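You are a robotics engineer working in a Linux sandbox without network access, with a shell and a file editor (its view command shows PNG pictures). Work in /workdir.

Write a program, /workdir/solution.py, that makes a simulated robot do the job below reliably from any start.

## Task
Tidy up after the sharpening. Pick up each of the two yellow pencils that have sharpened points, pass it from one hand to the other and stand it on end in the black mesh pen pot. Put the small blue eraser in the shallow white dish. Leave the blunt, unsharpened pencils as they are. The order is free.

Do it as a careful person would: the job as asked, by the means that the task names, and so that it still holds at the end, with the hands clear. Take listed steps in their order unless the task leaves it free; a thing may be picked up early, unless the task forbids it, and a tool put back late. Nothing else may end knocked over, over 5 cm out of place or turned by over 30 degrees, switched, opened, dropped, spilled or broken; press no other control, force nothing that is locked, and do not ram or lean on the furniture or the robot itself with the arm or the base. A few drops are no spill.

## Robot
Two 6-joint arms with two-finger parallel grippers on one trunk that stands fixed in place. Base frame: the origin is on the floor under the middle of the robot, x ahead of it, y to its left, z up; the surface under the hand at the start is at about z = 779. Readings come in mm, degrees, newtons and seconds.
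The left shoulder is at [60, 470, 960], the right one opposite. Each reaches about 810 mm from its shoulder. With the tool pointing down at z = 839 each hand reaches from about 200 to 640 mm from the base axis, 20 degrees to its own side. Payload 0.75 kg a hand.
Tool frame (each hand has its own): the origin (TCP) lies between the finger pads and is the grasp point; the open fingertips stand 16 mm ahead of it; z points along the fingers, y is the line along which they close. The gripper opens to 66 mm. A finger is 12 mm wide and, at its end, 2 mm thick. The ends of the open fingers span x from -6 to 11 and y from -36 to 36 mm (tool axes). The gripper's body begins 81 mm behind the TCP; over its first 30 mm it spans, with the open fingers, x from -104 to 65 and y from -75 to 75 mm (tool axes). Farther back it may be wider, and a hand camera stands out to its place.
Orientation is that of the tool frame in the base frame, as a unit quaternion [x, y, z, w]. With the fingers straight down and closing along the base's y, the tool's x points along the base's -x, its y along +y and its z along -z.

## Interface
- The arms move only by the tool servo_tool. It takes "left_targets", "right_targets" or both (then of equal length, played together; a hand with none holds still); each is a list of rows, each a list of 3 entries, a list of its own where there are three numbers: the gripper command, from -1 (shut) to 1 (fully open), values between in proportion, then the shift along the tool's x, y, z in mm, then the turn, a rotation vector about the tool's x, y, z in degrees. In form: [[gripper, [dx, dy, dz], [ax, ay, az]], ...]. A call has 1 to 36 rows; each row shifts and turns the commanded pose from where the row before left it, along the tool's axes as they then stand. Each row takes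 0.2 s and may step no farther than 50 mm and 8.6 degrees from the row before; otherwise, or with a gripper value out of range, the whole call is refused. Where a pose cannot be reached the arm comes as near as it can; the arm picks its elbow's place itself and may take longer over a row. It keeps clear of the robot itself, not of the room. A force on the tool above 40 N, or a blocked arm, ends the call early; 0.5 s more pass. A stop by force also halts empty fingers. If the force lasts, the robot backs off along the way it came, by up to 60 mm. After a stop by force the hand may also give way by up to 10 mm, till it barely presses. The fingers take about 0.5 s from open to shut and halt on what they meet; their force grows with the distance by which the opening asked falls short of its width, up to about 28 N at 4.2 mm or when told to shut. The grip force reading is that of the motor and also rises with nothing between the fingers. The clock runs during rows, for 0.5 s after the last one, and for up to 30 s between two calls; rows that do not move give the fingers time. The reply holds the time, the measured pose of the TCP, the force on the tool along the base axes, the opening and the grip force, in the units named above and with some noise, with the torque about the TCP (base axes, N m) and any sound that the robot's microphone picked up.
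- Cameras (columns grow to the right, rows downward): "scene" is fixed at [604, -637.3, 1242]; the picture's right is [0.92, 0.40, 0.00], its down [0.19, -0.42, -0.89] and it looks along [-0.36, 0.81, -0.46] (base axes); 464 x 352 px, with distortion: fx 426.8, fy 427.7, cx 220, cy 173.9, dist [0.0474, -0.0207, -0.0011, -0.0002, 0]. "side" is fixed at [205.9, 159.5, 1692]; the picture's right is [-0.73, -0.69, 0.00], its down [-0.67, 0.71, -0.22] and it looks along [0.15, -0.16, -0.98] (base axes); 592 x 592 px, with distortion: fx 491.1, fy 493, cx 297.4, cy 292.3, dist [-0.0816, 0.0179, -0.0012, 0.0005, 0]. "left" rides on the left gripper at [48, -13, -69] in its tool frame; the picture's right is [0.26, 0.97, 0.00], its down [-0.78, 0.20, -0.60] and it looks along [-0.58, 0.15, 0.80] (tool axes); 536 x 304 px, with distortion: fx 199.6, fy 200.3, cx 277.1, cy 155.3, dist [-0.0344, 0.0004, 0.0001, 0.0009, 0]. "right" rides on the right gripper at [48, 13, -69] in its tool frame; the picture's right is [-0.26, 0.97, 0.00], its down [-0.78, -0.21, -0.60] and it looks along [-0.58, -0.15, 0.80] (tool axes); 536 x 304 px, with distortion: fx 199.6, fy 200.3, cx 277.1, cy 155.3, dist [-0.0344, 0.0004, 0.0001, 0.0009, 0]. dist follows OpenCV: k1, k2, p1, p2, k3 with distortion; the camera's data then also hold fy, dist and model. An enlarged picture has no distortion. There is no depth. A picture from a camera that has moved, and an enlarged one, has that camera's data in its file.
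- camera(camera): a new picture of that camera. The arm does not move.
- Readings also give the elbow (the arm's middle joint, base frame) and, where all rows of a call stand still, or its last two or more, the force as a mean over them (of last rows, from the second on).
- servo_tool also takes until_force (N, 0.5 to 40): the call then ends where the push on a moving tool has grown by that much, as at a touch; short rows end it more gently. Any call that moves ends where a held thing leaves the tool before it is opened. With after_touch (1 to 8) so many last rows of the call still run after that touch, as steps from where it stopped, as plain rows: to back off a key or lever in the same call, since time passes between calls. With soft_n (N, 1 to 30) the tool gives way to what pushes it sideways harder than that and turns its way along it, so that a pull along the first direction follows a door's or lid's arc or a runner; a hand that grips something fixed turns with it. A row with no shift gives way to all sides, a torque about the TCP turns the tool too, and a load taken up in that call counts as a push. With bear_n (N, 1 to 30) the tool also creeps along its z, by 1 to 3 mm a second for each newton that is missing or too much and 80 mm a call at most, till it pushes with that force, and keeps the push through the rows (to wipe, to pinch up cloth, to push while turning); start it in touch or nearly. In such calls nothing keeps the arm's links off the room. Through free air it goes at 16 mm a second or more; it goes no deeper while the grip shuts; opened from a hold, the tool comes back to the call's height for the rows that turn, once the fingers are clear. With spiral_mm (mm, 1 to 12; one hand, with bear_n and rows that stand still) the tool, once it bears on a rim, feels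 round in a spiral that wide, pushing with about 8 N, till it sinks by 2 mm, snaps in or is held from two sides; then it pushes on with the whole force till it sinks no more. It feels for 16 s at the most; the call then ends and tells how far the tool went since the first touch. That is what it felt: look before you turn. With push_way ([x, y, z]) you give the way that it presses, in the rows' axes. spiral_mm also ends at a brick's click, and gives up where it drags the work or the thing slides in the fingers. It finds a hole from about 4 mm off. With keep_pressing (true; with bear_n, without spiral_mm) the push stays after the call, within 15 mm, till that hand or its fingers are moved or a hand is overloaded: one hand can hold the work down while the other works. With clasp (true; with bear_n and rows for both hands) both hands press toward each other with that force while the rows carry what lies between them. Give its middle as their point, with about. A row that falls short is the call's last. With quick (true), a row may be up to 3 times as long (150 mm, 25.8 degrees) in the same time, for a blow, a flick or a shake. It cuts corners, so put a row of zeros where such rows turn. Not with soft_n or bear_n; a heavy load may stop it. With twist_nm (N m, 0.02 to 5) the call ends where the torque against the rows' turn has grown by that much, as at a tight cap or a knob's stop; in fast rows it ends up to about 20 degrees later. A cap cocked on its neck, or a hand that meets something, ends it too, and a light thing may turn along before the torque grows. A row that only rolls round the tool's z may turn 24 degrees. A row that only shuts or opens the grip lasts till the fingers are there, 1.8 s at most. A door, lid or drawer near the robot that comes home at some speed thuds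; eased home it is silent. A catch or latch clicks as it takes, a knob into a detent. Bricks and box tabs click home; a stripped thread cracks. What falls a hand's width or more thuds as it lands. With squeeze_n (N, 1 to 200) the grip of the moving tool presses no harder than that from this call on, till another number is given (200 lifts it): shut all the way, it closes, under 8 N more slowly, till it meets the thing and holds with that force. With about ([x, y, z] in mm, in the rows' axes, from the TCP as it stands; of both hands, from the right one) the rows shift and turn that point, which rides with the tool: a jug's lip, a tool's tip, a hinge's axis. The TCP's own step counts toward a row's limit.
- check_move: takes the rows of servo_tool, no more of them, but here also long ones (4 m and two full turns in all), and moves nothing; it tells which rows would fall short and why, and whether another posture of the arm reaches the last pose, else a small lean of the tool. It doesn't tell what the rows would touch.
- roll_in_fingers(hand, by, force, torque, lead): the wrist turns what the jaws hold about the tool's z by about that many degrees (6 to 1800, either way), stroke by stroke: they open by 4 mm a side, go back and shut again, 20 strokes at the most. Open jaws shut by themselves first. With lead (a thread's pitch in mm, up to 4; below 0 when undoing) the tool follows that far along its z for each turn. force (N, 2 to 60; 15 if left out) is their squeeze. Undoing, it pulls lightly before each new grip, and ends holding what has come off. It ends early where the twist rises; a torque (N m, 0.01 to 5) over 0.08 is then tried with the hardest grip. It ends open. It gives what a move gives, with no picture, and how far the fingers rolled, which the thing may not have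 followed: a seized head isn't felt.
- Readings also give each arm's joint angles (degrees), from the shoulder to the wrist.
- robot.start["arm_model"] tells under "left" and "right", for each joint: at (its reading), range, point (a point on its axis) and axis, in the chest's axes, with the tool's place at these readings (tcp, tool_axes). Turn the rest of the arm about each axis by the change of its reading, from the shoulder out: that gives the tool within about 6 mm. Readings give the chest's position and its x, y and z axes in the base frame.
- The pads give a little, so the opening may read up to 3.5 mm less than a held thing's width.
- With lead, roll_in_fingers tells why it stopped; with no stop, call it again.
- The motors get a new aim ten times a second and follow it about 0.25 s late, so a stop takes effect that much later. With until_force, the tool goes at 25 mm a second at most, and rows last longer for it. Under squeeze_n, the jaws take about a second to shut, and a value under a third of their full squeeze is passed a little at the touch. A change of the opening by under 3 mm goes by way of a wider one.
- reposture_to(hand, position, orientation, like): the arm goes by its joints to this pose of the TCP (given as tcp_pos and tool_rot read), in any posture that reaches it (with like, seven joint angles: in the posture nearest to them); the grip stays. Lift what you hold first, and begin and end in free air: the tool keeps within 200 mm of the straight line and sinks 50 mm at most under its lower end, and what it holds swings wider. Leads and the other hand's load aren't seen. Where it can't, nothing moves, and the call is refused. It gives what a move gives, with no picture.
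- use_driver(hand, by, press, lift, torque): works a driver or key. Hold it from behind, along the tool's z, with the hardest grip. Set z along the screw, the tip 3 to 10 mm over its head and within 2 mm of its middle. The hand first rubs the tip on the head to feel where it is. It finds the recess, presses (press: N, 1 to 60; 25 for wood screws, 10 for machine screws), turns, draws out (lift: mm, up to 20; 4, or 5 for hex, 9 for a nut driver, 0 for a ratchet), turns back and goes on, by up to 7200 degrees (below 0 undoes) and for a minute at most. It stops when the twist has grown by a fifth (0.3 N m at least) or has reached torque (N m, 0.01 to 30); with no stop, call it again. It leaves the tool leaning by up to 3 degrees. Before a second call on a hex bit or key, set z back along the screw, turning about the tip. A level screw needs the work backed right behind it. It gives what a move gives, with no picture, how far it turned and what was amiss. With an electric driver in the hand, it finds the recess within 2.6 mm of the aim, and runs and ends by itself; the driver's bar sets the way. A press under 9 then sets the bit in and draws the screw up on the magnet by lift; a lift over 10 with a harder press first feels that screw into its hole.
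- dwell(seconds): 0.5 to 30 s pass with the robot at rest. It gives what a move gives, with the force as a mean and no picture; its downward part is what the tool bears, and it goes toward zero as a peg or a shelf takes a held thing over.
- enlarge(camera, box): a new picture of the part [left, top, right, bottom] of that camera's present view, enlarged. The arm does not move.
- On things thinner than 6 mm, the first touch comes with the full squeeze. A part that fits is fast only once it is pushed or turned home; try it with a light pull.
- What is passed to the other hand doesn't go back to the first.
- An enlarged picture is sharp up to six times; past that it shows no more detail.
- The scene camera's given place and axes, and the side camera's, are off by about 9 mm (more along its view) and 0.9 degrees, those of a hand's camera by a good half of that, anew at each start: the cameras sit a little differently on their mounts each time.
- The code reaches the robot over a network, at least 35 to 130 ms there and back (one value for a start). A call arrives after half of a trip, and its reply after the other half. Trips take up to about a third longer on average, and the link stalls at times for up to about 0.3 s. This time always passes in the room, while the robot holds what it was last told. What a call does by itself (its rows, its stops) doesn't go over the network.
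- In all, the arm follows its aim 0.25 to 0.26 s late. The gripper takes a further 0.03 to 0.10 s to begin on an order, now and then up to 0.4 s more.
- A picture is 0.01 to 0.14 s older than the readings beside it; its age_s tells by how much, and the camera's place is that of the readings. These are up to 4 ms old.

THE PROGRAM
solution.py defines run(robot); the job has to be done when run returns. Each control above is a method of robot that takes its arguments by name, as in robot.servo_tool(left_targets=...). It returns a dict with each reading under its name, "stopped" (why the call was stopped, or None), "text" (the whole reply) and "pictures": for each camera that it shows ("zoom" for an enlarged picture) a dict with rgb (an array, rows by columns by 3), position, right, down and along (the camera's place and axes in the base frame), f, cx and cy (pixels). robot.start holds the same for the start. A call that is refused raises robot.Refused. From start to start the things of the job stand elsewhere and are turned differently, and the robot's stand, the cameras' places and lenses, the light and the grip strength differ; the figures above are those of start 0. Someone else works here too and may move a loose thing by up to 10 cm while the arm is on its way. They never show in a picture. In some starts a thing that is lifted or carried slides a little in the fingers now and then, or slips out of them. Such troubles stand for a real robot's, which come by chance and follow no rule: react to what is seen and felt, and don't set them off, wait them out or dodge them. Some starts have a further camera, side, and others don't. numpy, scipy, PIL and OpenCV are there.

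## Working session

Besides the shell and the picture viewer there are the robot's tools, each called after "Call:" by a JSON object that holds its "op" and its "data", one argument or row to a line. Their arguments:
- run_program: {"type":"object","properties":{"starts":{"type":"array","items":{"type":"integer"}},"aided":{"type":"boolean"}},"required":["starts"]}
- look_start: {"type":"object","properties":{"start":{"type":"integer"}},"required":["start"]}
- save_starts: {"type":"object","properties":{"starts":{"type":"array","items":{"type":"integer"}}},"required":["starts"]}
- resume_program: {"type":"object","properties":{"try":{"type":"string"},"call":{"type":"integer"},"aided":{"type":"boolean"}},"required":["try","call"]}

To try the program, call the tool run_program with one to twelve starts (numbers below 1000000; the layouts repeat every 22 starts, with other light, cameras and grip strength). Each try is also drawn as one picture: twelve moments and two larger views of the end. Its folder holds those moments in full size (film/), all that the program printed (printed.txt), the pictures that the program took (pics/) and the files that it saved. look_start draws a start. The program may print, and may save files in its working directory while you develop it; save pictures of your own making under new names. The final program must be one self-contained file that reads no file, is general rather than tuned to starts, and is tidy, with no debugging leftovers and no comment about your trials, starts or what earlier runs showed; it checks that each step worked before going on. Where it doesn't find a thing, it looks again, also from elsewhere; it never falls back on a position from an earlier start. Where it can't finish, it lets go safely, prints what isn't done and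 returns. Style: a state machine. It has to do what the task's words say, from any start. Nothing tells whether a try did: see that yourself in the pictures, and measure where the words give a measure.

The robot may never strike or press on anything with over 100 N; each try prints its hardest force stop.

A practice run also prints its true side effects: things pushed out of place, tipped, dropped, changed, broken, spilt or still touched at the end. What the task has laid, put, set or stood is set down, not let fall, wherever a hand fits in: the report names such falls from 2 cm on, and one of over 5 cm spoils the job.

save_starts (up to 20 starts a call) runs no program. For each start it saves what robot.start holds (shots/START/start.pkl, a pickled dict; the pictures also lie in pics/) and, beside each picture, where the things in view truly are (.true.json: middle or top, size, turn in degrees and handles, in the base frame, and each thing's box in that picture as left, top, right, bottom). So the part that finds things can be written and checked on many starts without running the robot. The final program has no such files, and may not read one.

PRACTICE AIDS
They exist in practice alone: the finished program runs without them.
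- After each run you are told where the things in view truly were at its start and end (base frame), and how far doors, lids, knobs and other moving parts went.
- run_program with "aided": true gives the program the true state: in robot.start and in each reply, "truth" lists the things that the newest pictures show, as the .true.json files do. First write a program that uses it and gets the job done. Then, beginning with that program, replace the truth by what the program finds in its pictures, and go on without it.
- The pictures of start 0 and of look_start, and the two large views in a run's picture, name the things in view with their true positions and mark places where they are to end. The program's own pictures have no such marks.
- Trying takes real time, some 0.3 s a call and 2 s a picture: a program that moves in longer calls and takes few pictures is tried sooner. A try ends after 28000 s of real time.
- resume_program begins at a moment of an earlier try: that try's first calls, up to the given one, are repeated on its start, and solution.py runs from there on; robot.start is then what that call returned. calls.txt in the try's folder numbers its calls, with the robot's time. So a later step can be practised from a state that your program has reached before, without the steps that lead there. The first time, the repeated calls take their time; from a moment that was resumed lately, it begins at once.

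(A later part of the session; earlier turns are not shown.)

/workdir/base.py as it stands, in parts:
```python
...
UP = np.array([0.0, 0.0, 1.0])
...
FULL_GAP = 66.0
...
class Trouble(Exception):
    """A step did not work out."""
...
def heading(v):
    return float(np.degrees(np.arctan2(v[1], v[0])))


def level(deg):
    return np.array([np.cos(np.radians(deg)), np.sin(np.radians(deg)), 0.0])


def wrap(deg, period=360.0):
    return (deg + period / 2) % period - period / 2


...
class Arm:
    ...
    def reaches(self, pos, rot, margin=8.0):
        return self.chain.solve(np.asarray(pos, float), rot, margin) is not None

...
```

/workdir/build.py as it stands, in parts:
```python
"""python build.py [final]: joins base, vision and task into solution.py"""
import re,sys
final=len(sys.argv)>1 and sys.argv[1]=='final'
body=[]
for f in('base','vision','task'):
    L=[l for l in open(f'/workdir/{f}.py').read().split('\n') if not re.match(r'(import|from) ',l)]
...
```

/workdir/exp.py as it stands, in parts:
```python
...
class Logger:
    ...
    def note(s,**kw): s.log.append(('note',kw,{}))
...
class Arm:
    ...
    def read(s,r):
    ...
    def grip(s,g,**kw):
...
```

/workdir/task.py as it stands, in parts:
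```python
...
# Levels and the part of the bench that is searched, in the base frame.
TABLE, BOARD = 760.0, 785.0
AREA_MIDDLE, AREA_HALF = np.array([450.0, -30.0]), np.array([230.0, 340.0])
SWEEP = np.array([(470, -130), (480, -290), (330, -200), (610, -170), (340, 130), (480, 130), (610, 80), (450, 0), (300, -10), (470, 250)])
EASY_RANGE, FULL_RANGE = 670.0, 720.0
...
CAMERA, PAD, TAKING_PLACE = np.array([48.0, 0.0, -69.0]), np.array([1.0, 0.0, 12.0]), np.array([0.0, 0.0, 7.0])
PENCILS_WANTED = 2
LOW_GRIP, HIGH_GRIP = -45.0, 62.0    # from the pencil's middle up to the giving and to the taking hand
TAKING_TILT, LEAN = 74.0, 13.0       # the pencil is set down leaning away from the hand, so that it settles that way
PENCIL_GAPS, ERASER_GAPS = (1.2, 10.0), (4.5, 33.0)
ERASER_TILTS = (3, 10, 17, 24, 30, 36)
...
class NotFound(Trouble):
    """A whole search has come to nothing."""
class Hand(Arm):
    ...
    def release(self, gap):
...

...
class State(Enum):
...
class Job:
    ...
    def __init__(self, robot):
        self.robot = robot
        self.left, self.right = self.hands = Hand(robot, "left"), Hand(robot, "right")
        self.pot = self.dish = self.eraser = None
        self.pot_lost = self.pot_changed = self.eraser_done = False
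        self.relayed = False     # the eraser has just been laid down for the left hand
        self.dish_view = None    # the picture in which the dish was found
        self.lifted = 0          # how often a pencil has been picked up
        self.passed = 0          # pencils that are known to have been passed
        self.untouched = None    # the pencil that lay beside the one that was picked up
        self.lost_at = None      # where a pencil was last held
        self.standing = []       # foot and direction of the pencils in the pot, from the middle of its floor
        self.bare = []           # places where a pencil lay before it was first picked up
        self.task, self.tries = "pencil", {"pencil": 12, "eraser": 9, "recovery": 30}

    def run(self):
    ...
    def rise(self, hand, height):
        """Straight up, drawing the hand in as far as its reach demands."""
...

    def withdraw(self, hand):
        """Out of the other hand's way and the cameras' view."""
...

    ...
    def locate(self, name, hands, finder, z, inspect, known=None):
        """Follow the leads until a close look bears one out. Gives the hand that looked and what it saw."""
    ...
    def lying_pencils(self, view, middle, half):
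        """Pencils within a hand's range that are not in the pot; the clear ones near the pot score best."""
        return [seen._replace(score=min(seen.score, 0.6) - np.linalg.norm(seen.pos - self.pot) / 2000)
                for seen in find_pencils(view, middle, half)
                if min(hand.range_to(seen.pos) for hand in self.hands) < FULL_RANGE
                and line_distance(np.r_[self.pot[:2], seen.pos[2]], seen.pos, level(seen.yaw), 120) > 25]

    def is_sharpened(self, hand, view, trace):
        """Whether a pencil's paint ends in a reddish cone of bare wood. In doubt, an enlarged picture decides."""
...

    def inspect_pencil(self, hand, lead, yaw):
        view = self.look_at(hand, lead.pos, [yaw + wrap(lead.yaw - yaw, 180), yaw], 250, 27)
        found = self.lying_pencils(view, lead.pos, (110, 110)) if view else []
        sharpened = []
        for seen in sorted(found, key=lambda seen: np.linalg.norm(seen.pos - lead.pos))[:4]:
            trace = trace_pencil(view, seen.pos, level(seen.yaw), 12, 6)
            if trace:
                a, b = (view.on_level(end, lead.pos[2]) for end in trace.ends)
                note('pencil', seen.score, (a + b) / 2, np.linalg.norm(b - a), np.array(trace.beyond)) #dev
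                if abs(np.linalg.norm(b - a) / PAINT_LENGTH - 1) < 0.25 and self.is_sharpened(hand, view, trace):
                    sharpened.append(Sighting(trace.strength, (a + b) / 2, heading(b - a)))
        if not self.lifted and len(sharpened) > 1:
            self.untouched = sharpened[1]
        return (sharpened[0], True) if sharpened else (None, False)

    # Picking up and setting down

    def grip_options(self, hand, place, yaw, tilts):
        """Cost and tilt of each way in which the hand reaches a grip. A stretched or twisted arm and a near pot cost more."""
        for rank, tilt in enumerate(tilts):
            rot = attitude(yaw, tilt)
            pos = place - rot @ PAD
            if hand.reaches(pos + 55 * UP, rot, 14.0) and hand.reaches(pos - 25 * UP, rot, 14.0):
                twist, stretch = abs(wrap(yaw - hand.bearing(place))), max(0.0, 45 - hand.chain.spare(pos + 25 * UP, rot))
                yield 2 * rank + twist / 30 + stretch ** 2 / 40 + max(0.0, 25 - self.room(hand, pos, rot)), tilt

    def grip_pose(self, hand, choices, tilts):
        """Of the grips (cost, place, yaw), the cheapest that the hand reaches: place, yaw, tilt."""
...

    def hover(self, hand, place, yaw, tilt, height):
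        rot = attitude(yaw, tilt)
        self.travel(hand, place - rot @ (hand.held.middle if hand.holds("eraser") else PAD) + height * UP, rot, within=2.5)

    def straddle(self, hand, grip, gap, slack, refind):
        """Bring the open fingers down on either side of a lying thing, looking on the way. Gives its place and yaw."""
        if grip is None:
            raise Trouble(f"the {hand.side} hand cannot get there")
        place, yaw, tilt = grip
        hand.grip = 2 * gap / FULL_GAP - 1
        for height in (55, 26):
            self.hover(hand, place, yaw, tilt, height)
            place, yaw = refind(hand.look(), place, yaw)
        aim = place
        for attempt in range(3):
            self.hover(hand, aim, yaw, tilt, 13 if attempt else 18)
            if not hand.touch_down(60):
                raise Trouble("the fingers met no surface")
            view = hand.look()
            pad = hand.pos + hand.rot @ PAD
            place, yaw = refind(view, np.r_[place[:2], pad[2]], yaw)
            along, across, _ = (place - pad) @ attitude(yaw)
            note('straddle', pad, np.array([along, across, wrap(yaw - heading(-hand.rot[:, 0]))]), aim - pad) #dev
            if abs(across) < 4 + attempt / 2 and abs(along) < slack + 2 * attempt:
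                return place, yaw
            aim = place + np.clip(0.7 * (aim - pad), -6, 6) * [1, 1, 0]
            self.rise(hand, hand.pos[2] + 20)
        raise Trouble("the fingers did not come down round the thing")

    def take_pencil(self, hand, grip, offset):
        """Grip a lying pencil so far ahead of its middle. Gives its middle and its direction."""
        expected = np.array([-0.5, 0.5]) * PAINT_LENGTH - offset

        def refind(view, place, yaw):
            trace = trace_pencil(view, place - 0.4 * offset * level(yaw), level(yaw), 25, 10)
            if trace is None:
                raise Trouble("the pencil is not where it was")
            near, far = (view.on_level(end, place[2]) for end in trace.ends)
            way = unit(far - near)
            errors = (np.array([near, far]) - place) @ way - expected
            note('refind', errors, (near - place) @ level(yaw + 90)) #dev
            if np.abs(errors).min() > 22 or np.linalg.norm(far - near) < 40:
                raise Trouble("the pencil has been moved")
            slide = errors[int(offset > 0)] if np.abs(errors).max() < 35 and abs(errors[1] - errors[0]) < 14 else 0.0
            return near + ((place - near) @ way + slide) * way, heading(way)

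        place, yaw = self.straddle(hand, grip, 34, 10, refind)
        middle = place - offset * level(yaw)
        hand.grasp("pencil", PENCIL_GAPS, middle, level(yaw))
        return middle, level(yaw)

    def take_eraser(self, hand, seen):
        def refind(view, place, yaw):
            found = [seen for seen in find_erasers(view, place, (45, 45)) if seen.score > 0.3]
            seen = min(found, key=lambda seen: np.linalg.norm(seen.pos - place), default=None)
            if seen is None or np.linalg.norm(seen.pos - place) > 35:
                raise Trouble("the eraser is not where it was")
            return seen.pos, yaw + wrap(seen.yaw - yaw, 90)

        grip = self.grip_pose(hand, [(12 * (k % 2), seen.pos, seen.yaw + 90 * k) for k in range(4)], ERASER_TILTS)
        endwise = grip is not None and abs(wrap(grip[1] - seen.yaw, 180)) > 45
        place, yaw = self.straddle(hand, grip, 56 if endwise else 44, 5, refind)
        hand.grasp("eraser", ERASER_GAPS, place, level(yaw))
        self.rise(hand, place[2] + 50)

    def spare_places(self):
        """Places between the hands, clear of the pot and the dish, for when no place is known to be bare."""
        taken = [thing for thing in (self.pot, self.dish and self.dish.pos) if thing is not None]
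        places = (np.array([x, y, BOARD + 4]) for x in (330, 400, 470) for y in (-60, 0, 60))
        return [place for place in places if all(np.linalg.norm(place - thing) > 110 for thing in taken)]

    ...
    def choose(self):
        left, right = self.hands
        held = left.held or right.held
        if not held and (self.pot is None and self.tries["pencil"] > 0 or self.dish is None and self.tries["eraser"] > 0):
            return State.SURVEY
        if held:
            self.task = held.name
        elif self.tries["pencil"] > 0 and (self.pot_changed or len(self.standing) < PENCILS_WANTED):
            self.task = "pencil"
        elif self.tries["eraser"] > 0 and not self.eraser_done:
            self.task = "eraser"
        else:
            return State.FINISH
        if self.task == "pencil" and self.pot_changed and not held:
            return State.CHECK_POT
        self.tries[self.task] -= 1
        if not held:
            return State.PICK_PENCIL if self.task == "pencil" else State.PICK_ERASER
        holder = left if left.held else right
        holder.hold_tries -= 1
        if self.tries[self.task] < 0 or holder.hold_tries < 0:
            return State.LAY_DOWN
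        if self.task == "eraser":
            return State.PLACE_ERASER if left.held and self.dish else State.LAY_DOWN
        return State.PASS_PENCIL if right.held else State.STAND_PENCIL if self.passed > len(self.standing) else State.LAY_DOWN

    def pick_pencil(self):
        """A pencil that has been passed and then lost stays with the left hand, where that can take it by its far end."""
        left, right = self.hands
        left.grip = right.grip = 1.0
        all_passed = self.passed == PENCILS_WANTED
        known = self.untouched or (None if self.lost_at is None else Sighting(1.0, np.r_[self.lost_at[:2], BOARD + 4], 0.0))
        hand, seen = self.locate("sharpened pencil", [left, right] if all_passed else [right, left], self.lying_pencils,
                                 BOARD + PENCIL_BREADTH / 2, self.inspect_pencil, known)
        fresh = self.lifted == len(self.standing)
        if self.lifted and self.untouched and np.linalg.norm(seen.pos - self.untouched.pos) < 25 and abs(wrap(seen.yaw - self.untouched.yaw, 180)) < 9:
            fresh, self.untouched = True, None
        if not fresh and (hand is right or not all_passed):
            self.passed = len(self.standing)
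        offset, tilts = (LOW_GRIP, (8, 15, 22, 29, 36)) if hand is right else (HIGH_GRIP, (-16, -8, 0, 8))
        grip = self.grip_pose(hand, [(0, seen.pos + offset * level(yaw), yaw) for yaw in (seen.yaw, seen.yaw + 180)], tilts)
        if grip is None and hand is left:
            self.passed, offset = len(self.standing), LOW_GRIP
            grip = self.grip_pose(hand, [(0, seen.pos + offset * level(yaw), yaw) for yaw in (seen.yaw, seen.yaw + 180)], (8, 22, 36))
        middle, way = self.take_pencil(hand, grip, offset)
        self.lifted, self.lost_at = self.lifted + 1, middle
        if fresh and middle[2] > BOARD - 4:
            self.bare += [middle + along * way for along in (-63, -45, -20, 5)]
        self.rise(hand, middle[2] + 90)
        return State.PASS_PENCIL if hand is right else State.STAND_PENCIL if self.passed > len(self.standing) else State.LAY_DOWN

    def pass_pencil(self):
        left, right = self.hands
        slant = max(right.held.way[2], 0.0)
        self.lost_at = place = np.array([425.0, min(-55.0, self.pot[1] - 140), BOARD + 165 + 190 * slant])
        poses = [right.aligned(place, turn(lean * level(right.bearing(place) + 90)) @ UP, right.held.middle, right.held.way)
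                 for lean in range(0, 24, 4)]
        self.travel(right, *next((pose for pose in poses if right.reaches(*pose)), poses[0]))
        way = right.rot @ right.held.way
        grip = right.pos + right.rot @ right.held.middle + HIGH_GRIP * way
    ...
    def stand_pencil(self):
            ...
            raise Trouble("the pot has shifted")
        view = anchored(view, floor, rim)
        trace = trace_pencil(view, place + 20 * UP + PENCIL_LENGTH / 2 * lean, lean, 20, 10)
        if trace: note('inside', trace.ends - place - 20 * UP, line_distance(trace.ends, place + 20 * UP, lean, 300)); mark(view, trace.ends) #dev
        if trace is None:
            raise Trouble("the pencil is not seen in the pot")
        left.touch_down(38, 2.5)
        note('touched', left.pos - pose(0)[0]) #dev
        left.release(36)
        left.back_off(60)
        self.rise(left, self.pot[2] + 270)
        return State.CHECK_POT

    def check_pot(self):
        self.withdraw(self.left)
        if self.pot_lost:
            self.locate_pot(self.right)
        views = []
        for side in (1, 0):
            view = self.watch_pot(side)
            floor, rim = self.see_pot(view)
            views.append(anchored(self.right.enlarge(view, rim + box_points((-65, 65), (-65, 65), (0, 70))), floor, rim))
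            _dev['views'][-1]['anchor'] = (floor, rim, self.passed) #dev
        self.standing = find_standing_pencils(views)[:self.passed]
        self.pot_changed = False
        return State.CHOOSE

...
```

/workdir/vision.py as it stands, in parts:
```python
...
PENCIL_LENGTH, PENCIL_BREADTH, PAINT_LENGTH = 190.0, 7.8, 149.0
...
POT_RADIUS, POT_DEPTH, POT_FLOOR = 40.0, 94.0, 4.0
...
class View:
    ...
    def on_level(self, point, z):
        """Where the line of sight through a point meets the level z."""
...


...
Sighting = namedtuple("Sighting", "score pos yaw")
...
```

```bash
cd /workdir && python - <<'E'
import glob,re,numpy as np
L=[]
for f in sorted(glob.glob('runs/01[5-9]*/notes.txt')):
    for l in open(f):
        m=re.match(r'\[.*?\] pencil ([\d.-]+) \[(.*?)\] ([\d.]+) \[(.*?)\]',l)
        if m: L.append(float(m[3]))
L=np.array(L);print(len(L),np.percentile(L,[0,1,5,25,50,75,95,99,100]))
E
for r in 023_start35 023_start3 023_start34 023_start26; do echo == $r; grep -E "==|PRINT|EVENT|pencil |refind|grip pose|straddle" runs/$r/notes.txt | cut -c1-170 | sed -n 1,60p | awk '/injected/{p=1} p' | head -24; done
```

```text
191 [ 10.72   17.646  49.31  142.65  148.    154.06  162.175 167.391 170.75 ]
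== 023_start35
[c110 v37 176s] EVENT injected drop ('PASS_PENCIL', 2, 'right', 0, 0.8) [432.1, -51.5, 921.5] None
[c111 v37 183s] EVENT the held thing left the tool None
[c111 v37 183s] PRINT PASS_PENCIL: the right arm was stopped: the held thing left the tool
[c111 v37 183s] == RECOVER
[c112 v37 184s] PRINT RECOVER: the pencil is not in the right hand
[c112 v37 184s] == RECOVER
[c117 v37 196s] == CHOOSE
[c117 v37 196s] == PICK_PENCIL
[c119 v38 199s] inspect sharpened pencil right [425. -55. 789.] None False
[c124 v41 216s] pencil 0.51 [495.53  90.86 788.9 ] 109.92 [0.2  0.04]
[c124 v41 216s] pencil 0.57 [584.18 238.74 788.9 ] 143.3 [0.12 0.13]
[c124 v41 216s] inspect sharpened pencil left [546.   82.  788.9] Sighting(score=0.26911044120788574, pos=([584.18, 238.74, 788.9 ]), yaw=36.464014892671265) True
[c126 v42 221s] pencil 0.37 [571.19 122.39 788.9 ] 54.0 [0.   0.03]
[c126 v42 221s] inspect sharpened pencil left [584.18 238.74 788.9 ] None False
[c128 v43 227s] inspect sharpened pencil right [ 696.  -272.   788.9] None False
[c141 v49 266s] pencil 0.52 [491.27 100.43 788.9 ] 114.98 [0.18 0.04]
[c141 v49 266s] pencil 0.57 [569.85 236.09 788.9 ] 112.46 [0.11 0.13]
[c141 v49 266s] pencil 0.1 [322.97 131.2  788.9 ] 12.0 [0. 0.]
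[c141 v49 266s] pencil 0.13 [323.21  85.1  788.9 ] 31.62 [0. 0.]
[c141 v49 266s] inspect sharpened pencil left [490.   70.  788.9] Sighting(score=0.48629307746887207, pos=([491.27, 100.43, 788.9 ]), yaw=35.72620771056674) True
[c143 v50 270s] pencil 0.52 [498.06  99.61 788.9 ] 117.9 [0.19 0.05]
[c143 v50 270s] pencil 0.57 [572.34 235.24 788.9 ] 100.92 [0.1 0. ]
[c143 v50 270s] pencil 0.19 [317.92 126.56 788.9 ] 28.62 [0.01 0.  ]
[c143 v50 270s] inspect sharpened pencil left [491.27 100.43 788.9 ] Sighting(score=0.48997026681900024, pos=([498.06,  99.61, 788.9 ]), yaw=35.17722922742163) True
== 023_start3
[c98 v29 151s] EVENT injected drop ('PASS_PENCIL', 2, 'right', 0, 0.8) [426.9, -58.6, 924.8] None
[c99 v29 158s] EVENT the held thing left the tool None
[c99 v29 158s] PRINT PASS_PENCIL: the right arm was stopped: the held thing left the tool
[c99 v29 158s] == RECOVER
[c100 v29 159s] PRINT RECOVER: the pencil is not in the right hand
[c100 v29 159s] == RECOVER
[c105 v29 170s] == CHOOSE
[c105 v29 170s] == PICK_PENCIL
[c107 v30 174s] pencil 0.28 [453.01  -0.54 789.  ] 46.0 [0.15 0.  ]
[c107 v30 174s] pencil 0.31 [348.68 106.   789.  ] 37.15 [0.   0.11]
[c107 v30 174s] inspect sharpened pencil right [425. -55. 789.] None False
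[c112 v33 190s] pencil 0.56 [500.86  70.35 788.9 ] 131.17 [0.15 0.  ]
[c112 v33 190s] inspect sharpened pencil left [528.   66.  788.9] Sighting(score=0.4163743257522583, pos=([500.86,  70.35, 788.9 ]), yaw=46.919125084440005) True
[c112 v33 190s] grip pose None
[c112 v33 190s] grip pose None
[c112 v33 190s] PRINT PICK_PENCIL: the left hand cannot get there
[c112 v33 190s] == RECOVER
[c117 v33 200s] == CHOOSE
[c117 v33 200s] == PICK_PENCIL
[c119 v34 203s] pencil 0.31 [454.86   2.45 789.  ] 51.04 [0.15 0.  ]
[c119 v34 203s] pencil 0.31 [348.94 110.56 789.  ] 44.4 [0. 0.]
[c119 v34 203s] inspect sharpened pencil right [425. -55. 789.] None False
[c124 v37 219s] pencil 0.56 [500.7   69.38 788.9 ] 130.01 [0.15 0.  ]
[c124 v37 219s] inspect sharpened pencil left [526.   64.  788.9] Sighting(score=0.4243314266204834, pos=([500.7 ,  69.38, 788.9 ]), yaw=46.92467045548414) True
== 023_start34
[c67 v28 124s] EVENT injected drop ('STAND_PENCIL', 1, 'left', 0, 0.4) [476.0, 20.1, 1038.1] None
[c68 v28 128s] EVENT the held thing left the tool thud
[c68 v28 128s] PRINT STAND_PENCIL: the left arm was stopped: the held thing left the tool
[c68 v28 128s] == RECOVER
[c69 v28 129s] PRINT RECOVER: the pencil is not in the left hand
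[c69 v28 129s] == RECOVER
[c77 v28 148s] == CHOOSE
[c77 v28 148s] == CHECK_POT
[c83 v32 156s] == CHOOSE
[c83 v32 156s] == PICK_PENCIL
[c85 v33 160s] pencil 0.5 [463.41 -89.1  788.9 ] 151.09 [0.19 0.07]
[c85 v33 160s] pencil 0.23 [602.65  56.02 788.9 ] 36.12 [0.   0.09]
[c85 v33 160s] inspect sharpened pencil right [459.01 -86.16 788.9 ] Sighting(score=0.47860682010650635, pos=([463.41, -89.1 , 788.9 ]), yaw=8.041451236947916) True
[c85 v33 160s] grip pose (1.2734843843511594, ([418.85, -95.4 , 788.9 ]), 8.041451236947916, 8)
[c90 v34 167s] refind [-1.45  1.88] -5.7
[c93 v35 170s] refind [0.5  6.57] -0.11
[c103 v36 181s] refind [-1.48  3.68] -0.8
[c103 v36 181s] straddle [ 418.98 -103.54  791.47] [ 1.4   1.39 -0.27] [-0.23  2.26 -2.57]
[c105 v36 184s] == PASS_PENCIL
[c126 v42 213s] == STAND_PENCIL
[c152 v45 255s] == CHECK_POT
[c159 v49 265s] == CHOOSE
[c159 v49 265s] == PICK_PENCIL
[c162 v50 274s] pencil 0.56 [560.11  55.54 789.  ] 138.2 [0.1  0.04]
== 023_start26
[c48 v17 79s] EVENT injected drop ('STAND_PENCIL', 1, 'left', 0, 0.4) [499.9, -68.6, 1042.3] None
[c49 v17 82s] EVENT the held thing left the tool thud
[c49 v17 82s] PRINT STAND_PENCIL: the left arm was stopped: the held thing left the tool
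[c49 v17 82s] == RECOVER
[c50 v17 83s] PRINT RECOVER: the pencil is not in the left hand
[c50 v17 83s] == RECOVER
[c58 v17 102s] == CHOOSE
[c58 v17 102s] == CHECK_POT
[c64 v21 110s] == CHOOSE
[c64 v21 110s] == PICK_PENCIL
[c66 v22 114s] pencil 0.49 [ 523.26 -154.45  788.9 ] 154.0 [0.19 0.08]
[c66 v22 114s] inspect sharpened pencil right [ 530.23 -154.51  788.9 ] Sighting(score=0.4800071120262146, pos=([ 523.26, -154.45,  788.9 ]), yaw=9.274188757150256) True
[c66 v22 114s] grip pose (0.9030946576179407, ([ 478.85, -161.7 ,  788.9 ]), 9.274188757150256, 8)
[c69 v23 119s] refind [-5.5   2.03] 3.16
[c72 v24 122s] refind [-0.53 10.04] 1.84
[c82 v25 133s] refind [-1.58  9.8 ] 2.09
[c82 v25 133s] straddle [ 471.74 -157.92  790.82] [1.26 2.66 0.18] [ 0.21  0.62 -1.92]
[c84 v25 137s] == PASS_PENCIL
[c108 v33 168s] == STAND_PENCIL
[c128 v36 203s] == CHECK_POT
[c135 v40 214s] == CHOOSE
[c135 v40 214s] == PICK_PENCIL
[c138 v41 222s] pencil 0.5 [ 600.63 -133.38  789.  ] 126.82 [0.   0.21]
[c138 v41 222s] inspect sharpened pencil left [572.  48. 789.] Sighting(score=0.5603113174438477, pos=([ 600.63, -133.38,  789.  ]), yaw=147.55091330517328) True
```

```bash
cd /workdir && cat sv2.py | head -40; NOWB=1 python sv2.py 2 1.3 "023_start35:[41,49,50,51]" ; grep -E "inspect pot|pot " runs/023_start35/notes.txt | head -5 | cut -c1-200; sed -n '/c143 v50/,$p' runs/023_start35/notes.txt | cut -c1-170 | head -20
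```

```text
"""python sv2.py cols scale RUN:[views] ..."""
import sys; from sv import *
ims=[]
for a in sys.argv[3:]:
    run,ks=a.split(':'); V,_=load(run)
    for k in eval(ks):
        if k>=len(V): continue
        v=V[k]; im=bgr(255*(v.raw/255.)**0.7)
        for p in v.marks: cv2.circle(im,tuple(np.round(np.clip(p,-999,1999)).astype(int).tolist()),3,(255,0,255),1)
        if im.shape[1]!=536: f=min(340/im.shape[1],304/im.shape[0]); im=cv2.resize(im,None,fx=f,fy=f,interpolation=cv2.INTER_AREA)
        else: im=im[:,110:450]
        im=np.ascontiguousarray(im); cv2.putText(im,run.split('start')[1]+':'+str(k),(3,16),0,0.6,(0,200,0),2); ims.append(im)
cv2.imwrite('/workdir/v/a.png',mont(ims,int(sys.argv[1]),float(sys.argv[2])))
[c8 v5 16s] inspect pot left [591. 139. 764.] Sighting(score=np.float32(1.0), pos=([572., 174., 764.]), yaw=0.0) True
[c10 v6 18s] inspect pot left [572. 174. 764.] Sighting(score=np.float32(0.9862784), pos=([577., 191., 764.]), yaw=0.0) True
[c60 v25 95s] pot 0.76 [49. 19.  0.] 0.32 [  6.89 -14.96  19.27]
[c62 v26 101s] pot 0.69 [43. 13.  0.] 0.41 [ 32.85 -18.11   2.27]
[c66 v27 107s] pot 0.66 [1. 1. 0.] 0.39 [ -9.48 -25.96   4.28]
[c143 v50 270s] pencil 0.52 [498.06  99.61 788.9 ] 117.9 [0.19 0.05]
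[c143 v50 270s] pencil 0.57 [572.34 235.24 788.9 ] 100.92 [0.1 0. ]
[c143 v50 270s] pencil 0.19 [317.92 126.56 788.9 ] 28.62 [0.01 0.  ]
[c143 v50 270s] inspect sharpened pencil left [491.27 100.43 788.9 ] Sighting(score=0.48997026681900024, pos=([498.06,  99.61, 788.9 ]), yaw=35.17722922742163) True
[c143 v50 270s] grip pose (3.282368360353945, ([447.38,  63.89, 788.9 ]), 215.17722922742163, -16)
[c148 v51 283s] refind [ 62.61 -31.28] 2.67
[c148 v51 283s] PRINT PICK_PENCIL: the pencil has been moved
[c148 v51 283s] == RECOVER
[c151 v51 292s] catch up {} [-1.09  0.51  7.05]
[c152 v51 293s] catch up {} [-0.32 -1.88  5.7 ]
[c153 v51 294s] == CHOOSE
[c153 v51 294s] == PICK_PENCIL
[c155 v52 297s] inspect sharpened pencil right [425. -55. 789.] None False
[c157 v54 297s] leads [(0.53, [546.0, 82.0]), (0.53, [534.0, 90.0]), (0.13, [696.0, -270.0])]
[c160 v55 314s] pencil 0.51 [496.42  90.81 788.9 ] 110.86 [0.2  0.05]
[c160 v55 314s] pencil 0.57 [576.05 230.94 788.9 ] 136.0 [0.13 0.09]
[c160 v55 314s] inspect sharpened pencil left [546.   82.  788.9] Sighting(score=0.292866975069046, pos=([576.05, 230.94, 788.9 ]), yaw=36.0) True
[c162 v56 318s] pencil 0.39 [565.42 119.95 788.9 ] 59.0 [0.   0.03]
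[c162 v56 318s] inspect sharpened pencil left [576.05 230.94 788.9 ] None False
[c164 v57 324s] inspect sharpened pencil right [ 696.  -270.   788.9] None FalseTraceback (most recent call last):
  File "/workdir/sv2.py", line 5, in <module>
    run,ks=a.split(':'); V,_=load(run)
                             ~~~~^^^^^
  File "/workdir/sv.py", line 5, in load
    D=pickle.load(open(glob.glob(f'/workdir/runs/{run}*/dev.pkl')[0] if not run[-1].isdigit() or '_' not in run else f'/workdir/runs/{run}/dev.pkl','rb')); out=[]
                  ~~~~^^^^^^^^^^^^^^^^^^^^^^^^^^^^^^^^^^^^^^^^^^^^^^^^^^^^^^^^^^^^^^^^^^^^^^^^^^^^^^^^^^^^^^^^^^^^^^^^^^^^^^^^^^^^^^^^^^^^^^^^^^^^^^^^^^^
FileNotFoundError: [Errno 2] No such file or directory: '/workdir/runs/023_start35/dev.pkl'
```

View /workdir/v/a.png

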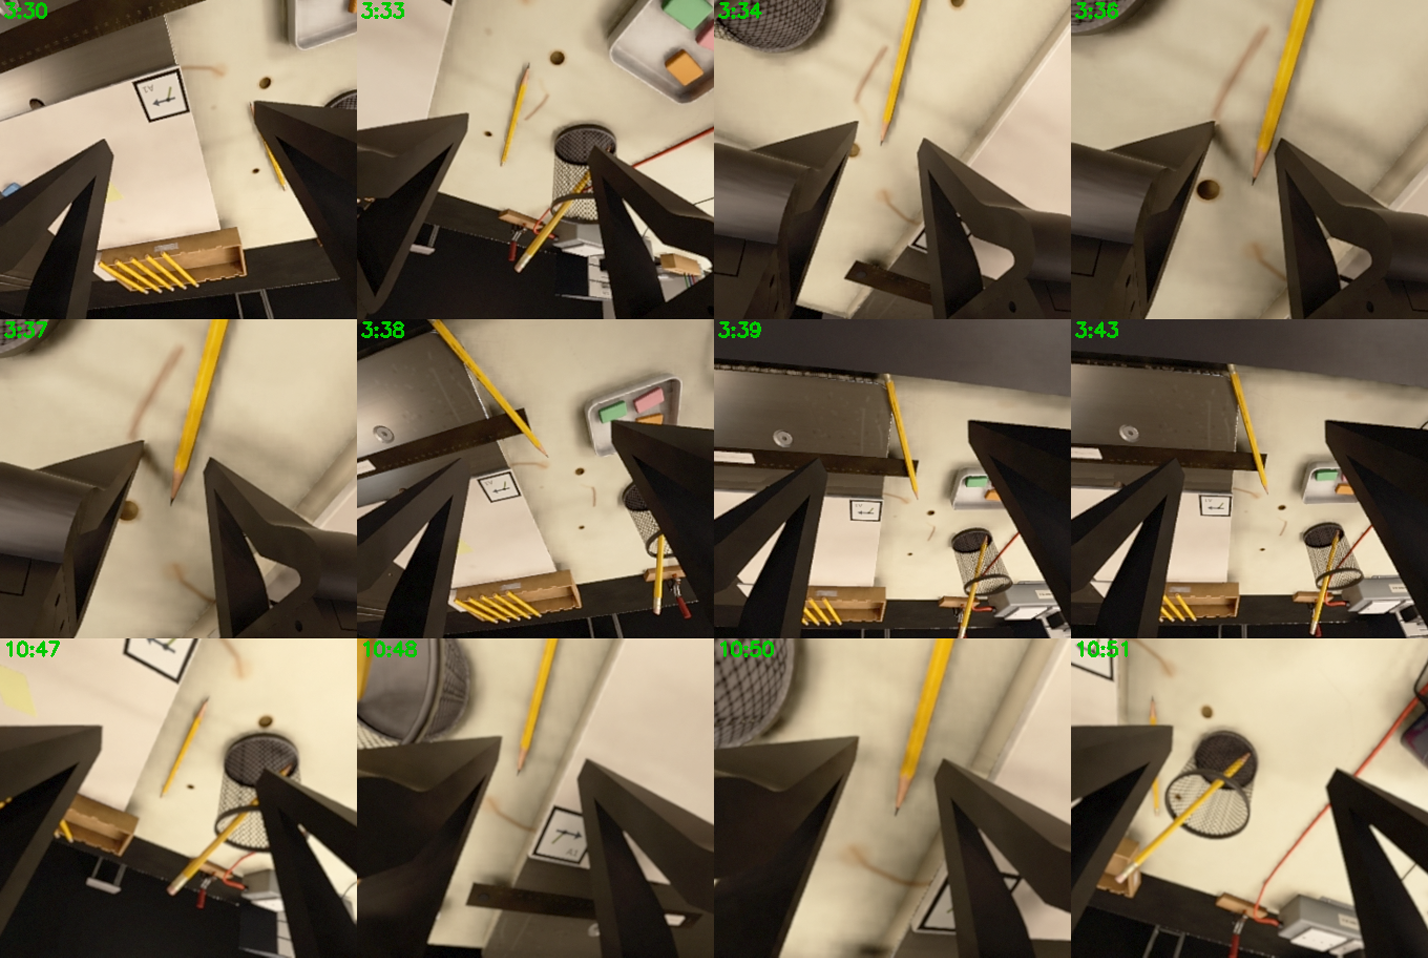

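```bash
cd /workdir && python - <<'E'
import glob,re,numpy as np
n=0;miss=[];costs=[]
for f in sorted(glob.glob('runs/01[5-9]*/notes.txt')+glob.glob('runs/02[0-3]*/notes.txt')):
    t=open(f).read()
    if 'PASS_PENCIL' not in t: continue
    first=t[t.index('PICK_PENCIL'):t.index('PASS_PENCIL')]
    best=0
    for blk in first.split('inspect sharpened'):
        k=0
        for m in re.finditer(r'\] pencil ([\d.-]+) \[(.*?)\] ([\d.]+) \[(.*?)\]',blk):
            if abs(float(m[3])/149-1)<.25: k+=1
        best=max(best,k)
    n+=1
    if best<2: miss.append(f[5:-10])
print(n,len(miss),miss)
E
```

```text
74 5 ['015_start36', '017_start87', '019_start97', '020_start1', '020_start3']
```

```bash
cd /workdir && python - <<'E'
t=open('task.py').read()
def rep(a,b):
    global t
    assert t.count(a)==1,(t.count(a),a)
    t=t.replace(a,b)

rep('''PENCIL_GAPS, ERASER_GAPS =''','''# Grips on a lying pencil, as offsets from its middle and tilts: to pass it, to stand it, and only to fetch it nearer.
GIVING_GRIPS = (LOW_GRIP,), (8, 15, 22, 29, 36)
STANDING_GRIPS = (HIGH_GRIP, 45.0), (-16, -23, -9, -30, -2)
FETCHING_GRIPS = (LOW_GRIP, 0.0), (8, 20, 32)
PENCIL_GAPS, ERASER_GAPS =''')
rep('''        self.passed = 0          # pencils that are known to have been passed
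''','''        self.passed = 0          # pencils that have been passed
        self.put_away = 0        # pencils that have been let go in the pot or seen there
''')
rep('''        self.bare = []           # places where a pencil lay before it was first picked up
''','''        self.bare = []           # places where a pencil lay before it was first picked up
        self.tried = []          # places where a hand has gone for a pencil
''')
rep("level(seen.yaw), 120) > 25]","level(seen.yaw), 120) > POT_RADIUS + 5]")
rep('''                if abs(np.linalg.norm(b - a) / PAINT_LENGTH - 1) < 0.25 and self.is_sharpened(hand, view, trace):
                    sharpened.append(Sighting(trace.strength, (a + b) / 2, heading(b - a)))
''','''                middle, scale = (a + b) / 2, np.linalg.norm(b - a) / PAINT_LENGTH
                if self.lifted > self.put_away:
                    z = np.clip(view.pos[2] + (middle[2] - view.pos[2]) / scale, ON_TABLE, ON_BOARD)
                    middle, scale = view.on_level(middle, z), scale * (z - view.pos[2]) / (middle[2] - view.pos[2])
                    note('level', middle, scale) #dev
                if abs(scale - 1) < 0.25 and self.is_sharpened(hand, view, trace):
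                    sharpened.append(Sighting(trace.strength, middle, heading(b - a)))
''')
rep('''    def inspect_pencil(self, hand, lead, yaw):
''','''    def inspect_pencil(self, hand, lead, yaw):
        """A pencil that was lost may lie lower than the board; the length that its paint shows tells how much."""
''')
rep('''TABLE, BOARD = 760.0, 785.0
''','''TABLE, BOARD = 760.0, 785.0
ON_TABLE, ON_BOARD = TABLE + PENCIL_BREADTH / 2, BOARD + PENCIL_BREADTH / 2
''')
rep('''            pos = place - rot @ PAD
            if hand.reaches(pos + 55 * UP, rot, 14.0) and hand.reaches(pos - 25 * UP, rot, 14.0):
''','''            pos = place - rot @ PAD
            room = self.room(hand, pos, rot)
            if room > 0 and hand.reaches(pos + 55 * UP, rot, 14.0) and hand.reaches(pos - 25 * UP, rot, 14.0):
''')
rep("max(0.0, 25 - self.room(hand, pos, rot)), tilt","max(0.0, 25 - room), tilt")
rep('''    def hover(self, hand, place''','''    def pencil_grip(self, hand, seen, offsets, tilts):
        """The best grip on a lying pencil. A place that has been tried before costs more."""
        grips = [(seen.pos + offset * level(yaw), yaw) for offset in offsets for yaw in (seen.yaw, seen.yaw + 180)]
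        return self.grip_pose(hand, [(12 * sum(np.linalg.norm(place - other) < 15 for other in self.tried), place, yaw)
                                     for place, yaw in grips], tilts)

    def hover(self, hand, place''')
rep('''        if grip is None:
            raise Trouble(f"the {hand.side} hand cannot get there")
        place, yaw, tilt = grip
        hand.grip = 2 * gap / FULL_GAP - 1
        for height in (55, 26):
            self.hover(hand, place, yaw, tilt, height)
''','''        place, yaw, tilt = grip
        hand.grip, sunk = 2 * gap / FULL_GAP - 1, max(0.0, BOARD - 6 - place[2])
        for height in (55, 26):
            self.hover(hand, place, yaw, tilt, height + sunk)
''')
rep("self.hover(hand, aim, yaw, tilt, 13 if attempt else 18)","self.hover(hand, aim, yaw, tilt, 13 if attempt else 18 + sunk)")
rep('''    def take_pencil(self, hand, grip, offset):
        """Grip a lying pencil so far ahead of its middle. Gives its middle and its direction."""
        expected =''','''    def take_pencil(self, hand, seen, grip):
        """Grip a lying pencil. Gives its middle and its direction."""
        self.tried.append(grip[0])
        offset = (grip[0] - seen.pos) @ level(grip[1])
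        expected =''')
rep('''            if np.abs(errors).min() > 22 or np.linalg.norm(far - near) < 40:
                raise Trouble("the pencil has been moved")
            slide = errors[int(offset > 0)] if np.abs(errors).max() < 35 and abs(errors[1] - errors[0]) < 14 else 0.0
''','''            slide = errors[1] if offset > 20 else errors[0] if abs(errors[1] - errors[0]) < 14 else 0.0
            if abs(slide) > 35 or np.abs(errors - slide).min() > 22 or np.linalg.norm(far - near) < 40:
                raise Trouble("the pencil has been moved")
''')
rep("self.straddle(hand, grip, 34, 10, refind)","self.straddle(hand, grip, 34 if seen.pos[2] > BOARD - 10 else 26, 10, refind)")
rep('''        endwise = grip is not None and abs(wrap(grip[1] - seen.yaw, 180)) > 45
''','''        if grip is None:
            raise Trouble(f"the {hand.side} hand cannot get at the eraser")
        endwise = abs(wrap(grip[1] - seen.yaw, 180)) > 45
''')
rep('''State.PASS_PENCIL if right.held else State.STAND_PENCIL if self.passed > len(self.standing) else State.LAY_DOWN

    def pick_pencil''','''State.PASS_PENCIL if right.held else State.STAND_PENCIL

    def pick_pencil''')
a=t.index('    def pick_pencil(self):'); b=t.index('    def pass_pencil(self):')
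t=t[:a]+'''    def pick_pencil(self):
        """A pencil that has been passed stays with the left hand. Any other goes to the right hand, and is fetched for it if need be."""
        left, right = self.hands
        left.grip = right.grip = 1.0
        self.pot_changed = self.put_away > len(self.standing)
        lost_after_pass = self.passed > self.put_away or self.passed == PENCILS_WANTED
        known = self.untouched or (None if self.lost_at is None else Sighting(1.0, np.r_[self.lost_at[:2], ON_BOARD], 0.0))
        looker, seen = self.locate("sharpened pencil", [left, right] if lost_after_pass and not self.untouched else [right, left],
                                   self.lying_pencils, ON_BOARD, self.inspect_pencil, known)
        fresh = self.lifted == self.put_away < PENCILS_WANTED
        if self.lifted and self.untouched and np.linalg.norm(seen.pos - self.untouched.pos) < 35 and abs(wrap(seen.yaw - self.untouched.yaw, 180)) < 9:
            fresh, self.untouched = True, None
        plans = [(right, GIVING_GRIPS, State.PASS_PENCIL), (left, FETCHING_GRIPS, State.LAY_DOWN)]
        for hand, grips, onward in [(left, STANDING_GRIPS, State.STAND_PENCIL)] if lost_after_pass and not fresh else plans:
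            if grip := self.pencil_grip(hand, seen, *grips):
                break
        else:
            raise NotFound("no grip on the pencil was found")
        if hand is not looker:
            self.withdraw(looker)
        middle, way = self.take_pencil(hand, seen, grip)
        self.lifted, self.lost_at = self.lifted + 1, middle
        if fresh and middle[2] > BOARD - 4:
            self.bare += [middle + along * way for along in (-63, -45, -20, 5)]
        if onward is State.LAY_DOWN:
            hand.hold_tries = 0
        self.rise(hand, middle[2] + 90)
        return onward

'''+t[b:]
rep('''        left.release(36)
''','''        left.release(36)
        self.put_away += 1
''')
rep('''        self.pot_changed = False
        return State.CHOOSE''','''        self.put_away, self.pot_changed = max(self.put_away, len(self.standing)), False
        return State.CHOOSE''')
rep("np.array([x, y, BOARD + 4])","np.array([x, y, ON_BOARD])")
open('task.py','w').write(t)
x=open('x_drop.txt').read()
x=x.replace("lambda job, hand, grip, offset: (hand, (grip[0] + d, *grip[1:]), offset)","lambda job, hand, seen, grip: (hand, seen._replace(pos=seen.pos + d), (grip[0] + d, *grip[1:]))")
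open('x_drop.txt','w').write(x)
E
grep -n "untouched" task.py
```

```text
173:        self.untouched = None    # the pencil that lay beside the one that was picked up
378:            self.untouched = sharpened[1]
599:        known = self.untouched or (None if self.lost_at is None else Sighting(1.0, np.r_[self.lost_at[:2], ON_BOARD], 0.0))
600:        looker, seen = self.locate("sharpened pencil", [left, right] if lost_after_pass and not self.untouched else [right, left],
603:        if self.lifted and self.untouched and np.linalg.norm(seen.pos - self.untouched.pos) < 35 and abs(wrap(seen.yaw - self.untouched.yaw, 180)) < 9:
604:            fresh, self.untouched = True, None
```

```bash
cd /workdir && python - <<'E'
t=open('task.py').read()
def rep(a,b):
    global t
    assert t.count(a)==1,(t.count(a),a)
    t=t.replace(a,b)
rep('''        fresh = self.lifted == self.put_away < PENCILS_WANTED
        if self.lifted and self.untouched and np.linalg.norm(seen.pos - self.untouched.pos) < 35 and abs(wrap(seen.yaw - self.untouched.yaw, 180)) < 9:
            fresh, self.untouched = True, None
''','''        fresh = self.is_fresh(seen)
''')
rep('''        self.lifted, self.lost_at = self.lifted + 1, middle
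''','''        if fresh and self.lifted:
            self.untouched = None
        self.lifted, self.lost_at = self.lifted + 1, middle
''')
rep("                if self.lifted > self.put_away:\n","                if self.lifted > len(self.standing):\n")
rep('''    # Picking up and setting down
''','''    def is_fresh(self, pencil):
        """Whether a lying pencil has not been picked up before."""
        known = self.untouched
        if known and np.linalg.norm(pencil.pos - known.pos) < 35 and abs(wrap(pencil.yaw - known.yaw, 180)) < 9:
            return True
        return self.lifted == self.put_away < PENCILS_WANTED

    # Picking up and setting down
''')
open('task.py','w').write(t)
E
python build.py x_drop.txt && cp task.py old/task_026.py
```

```text
1606 lines
```

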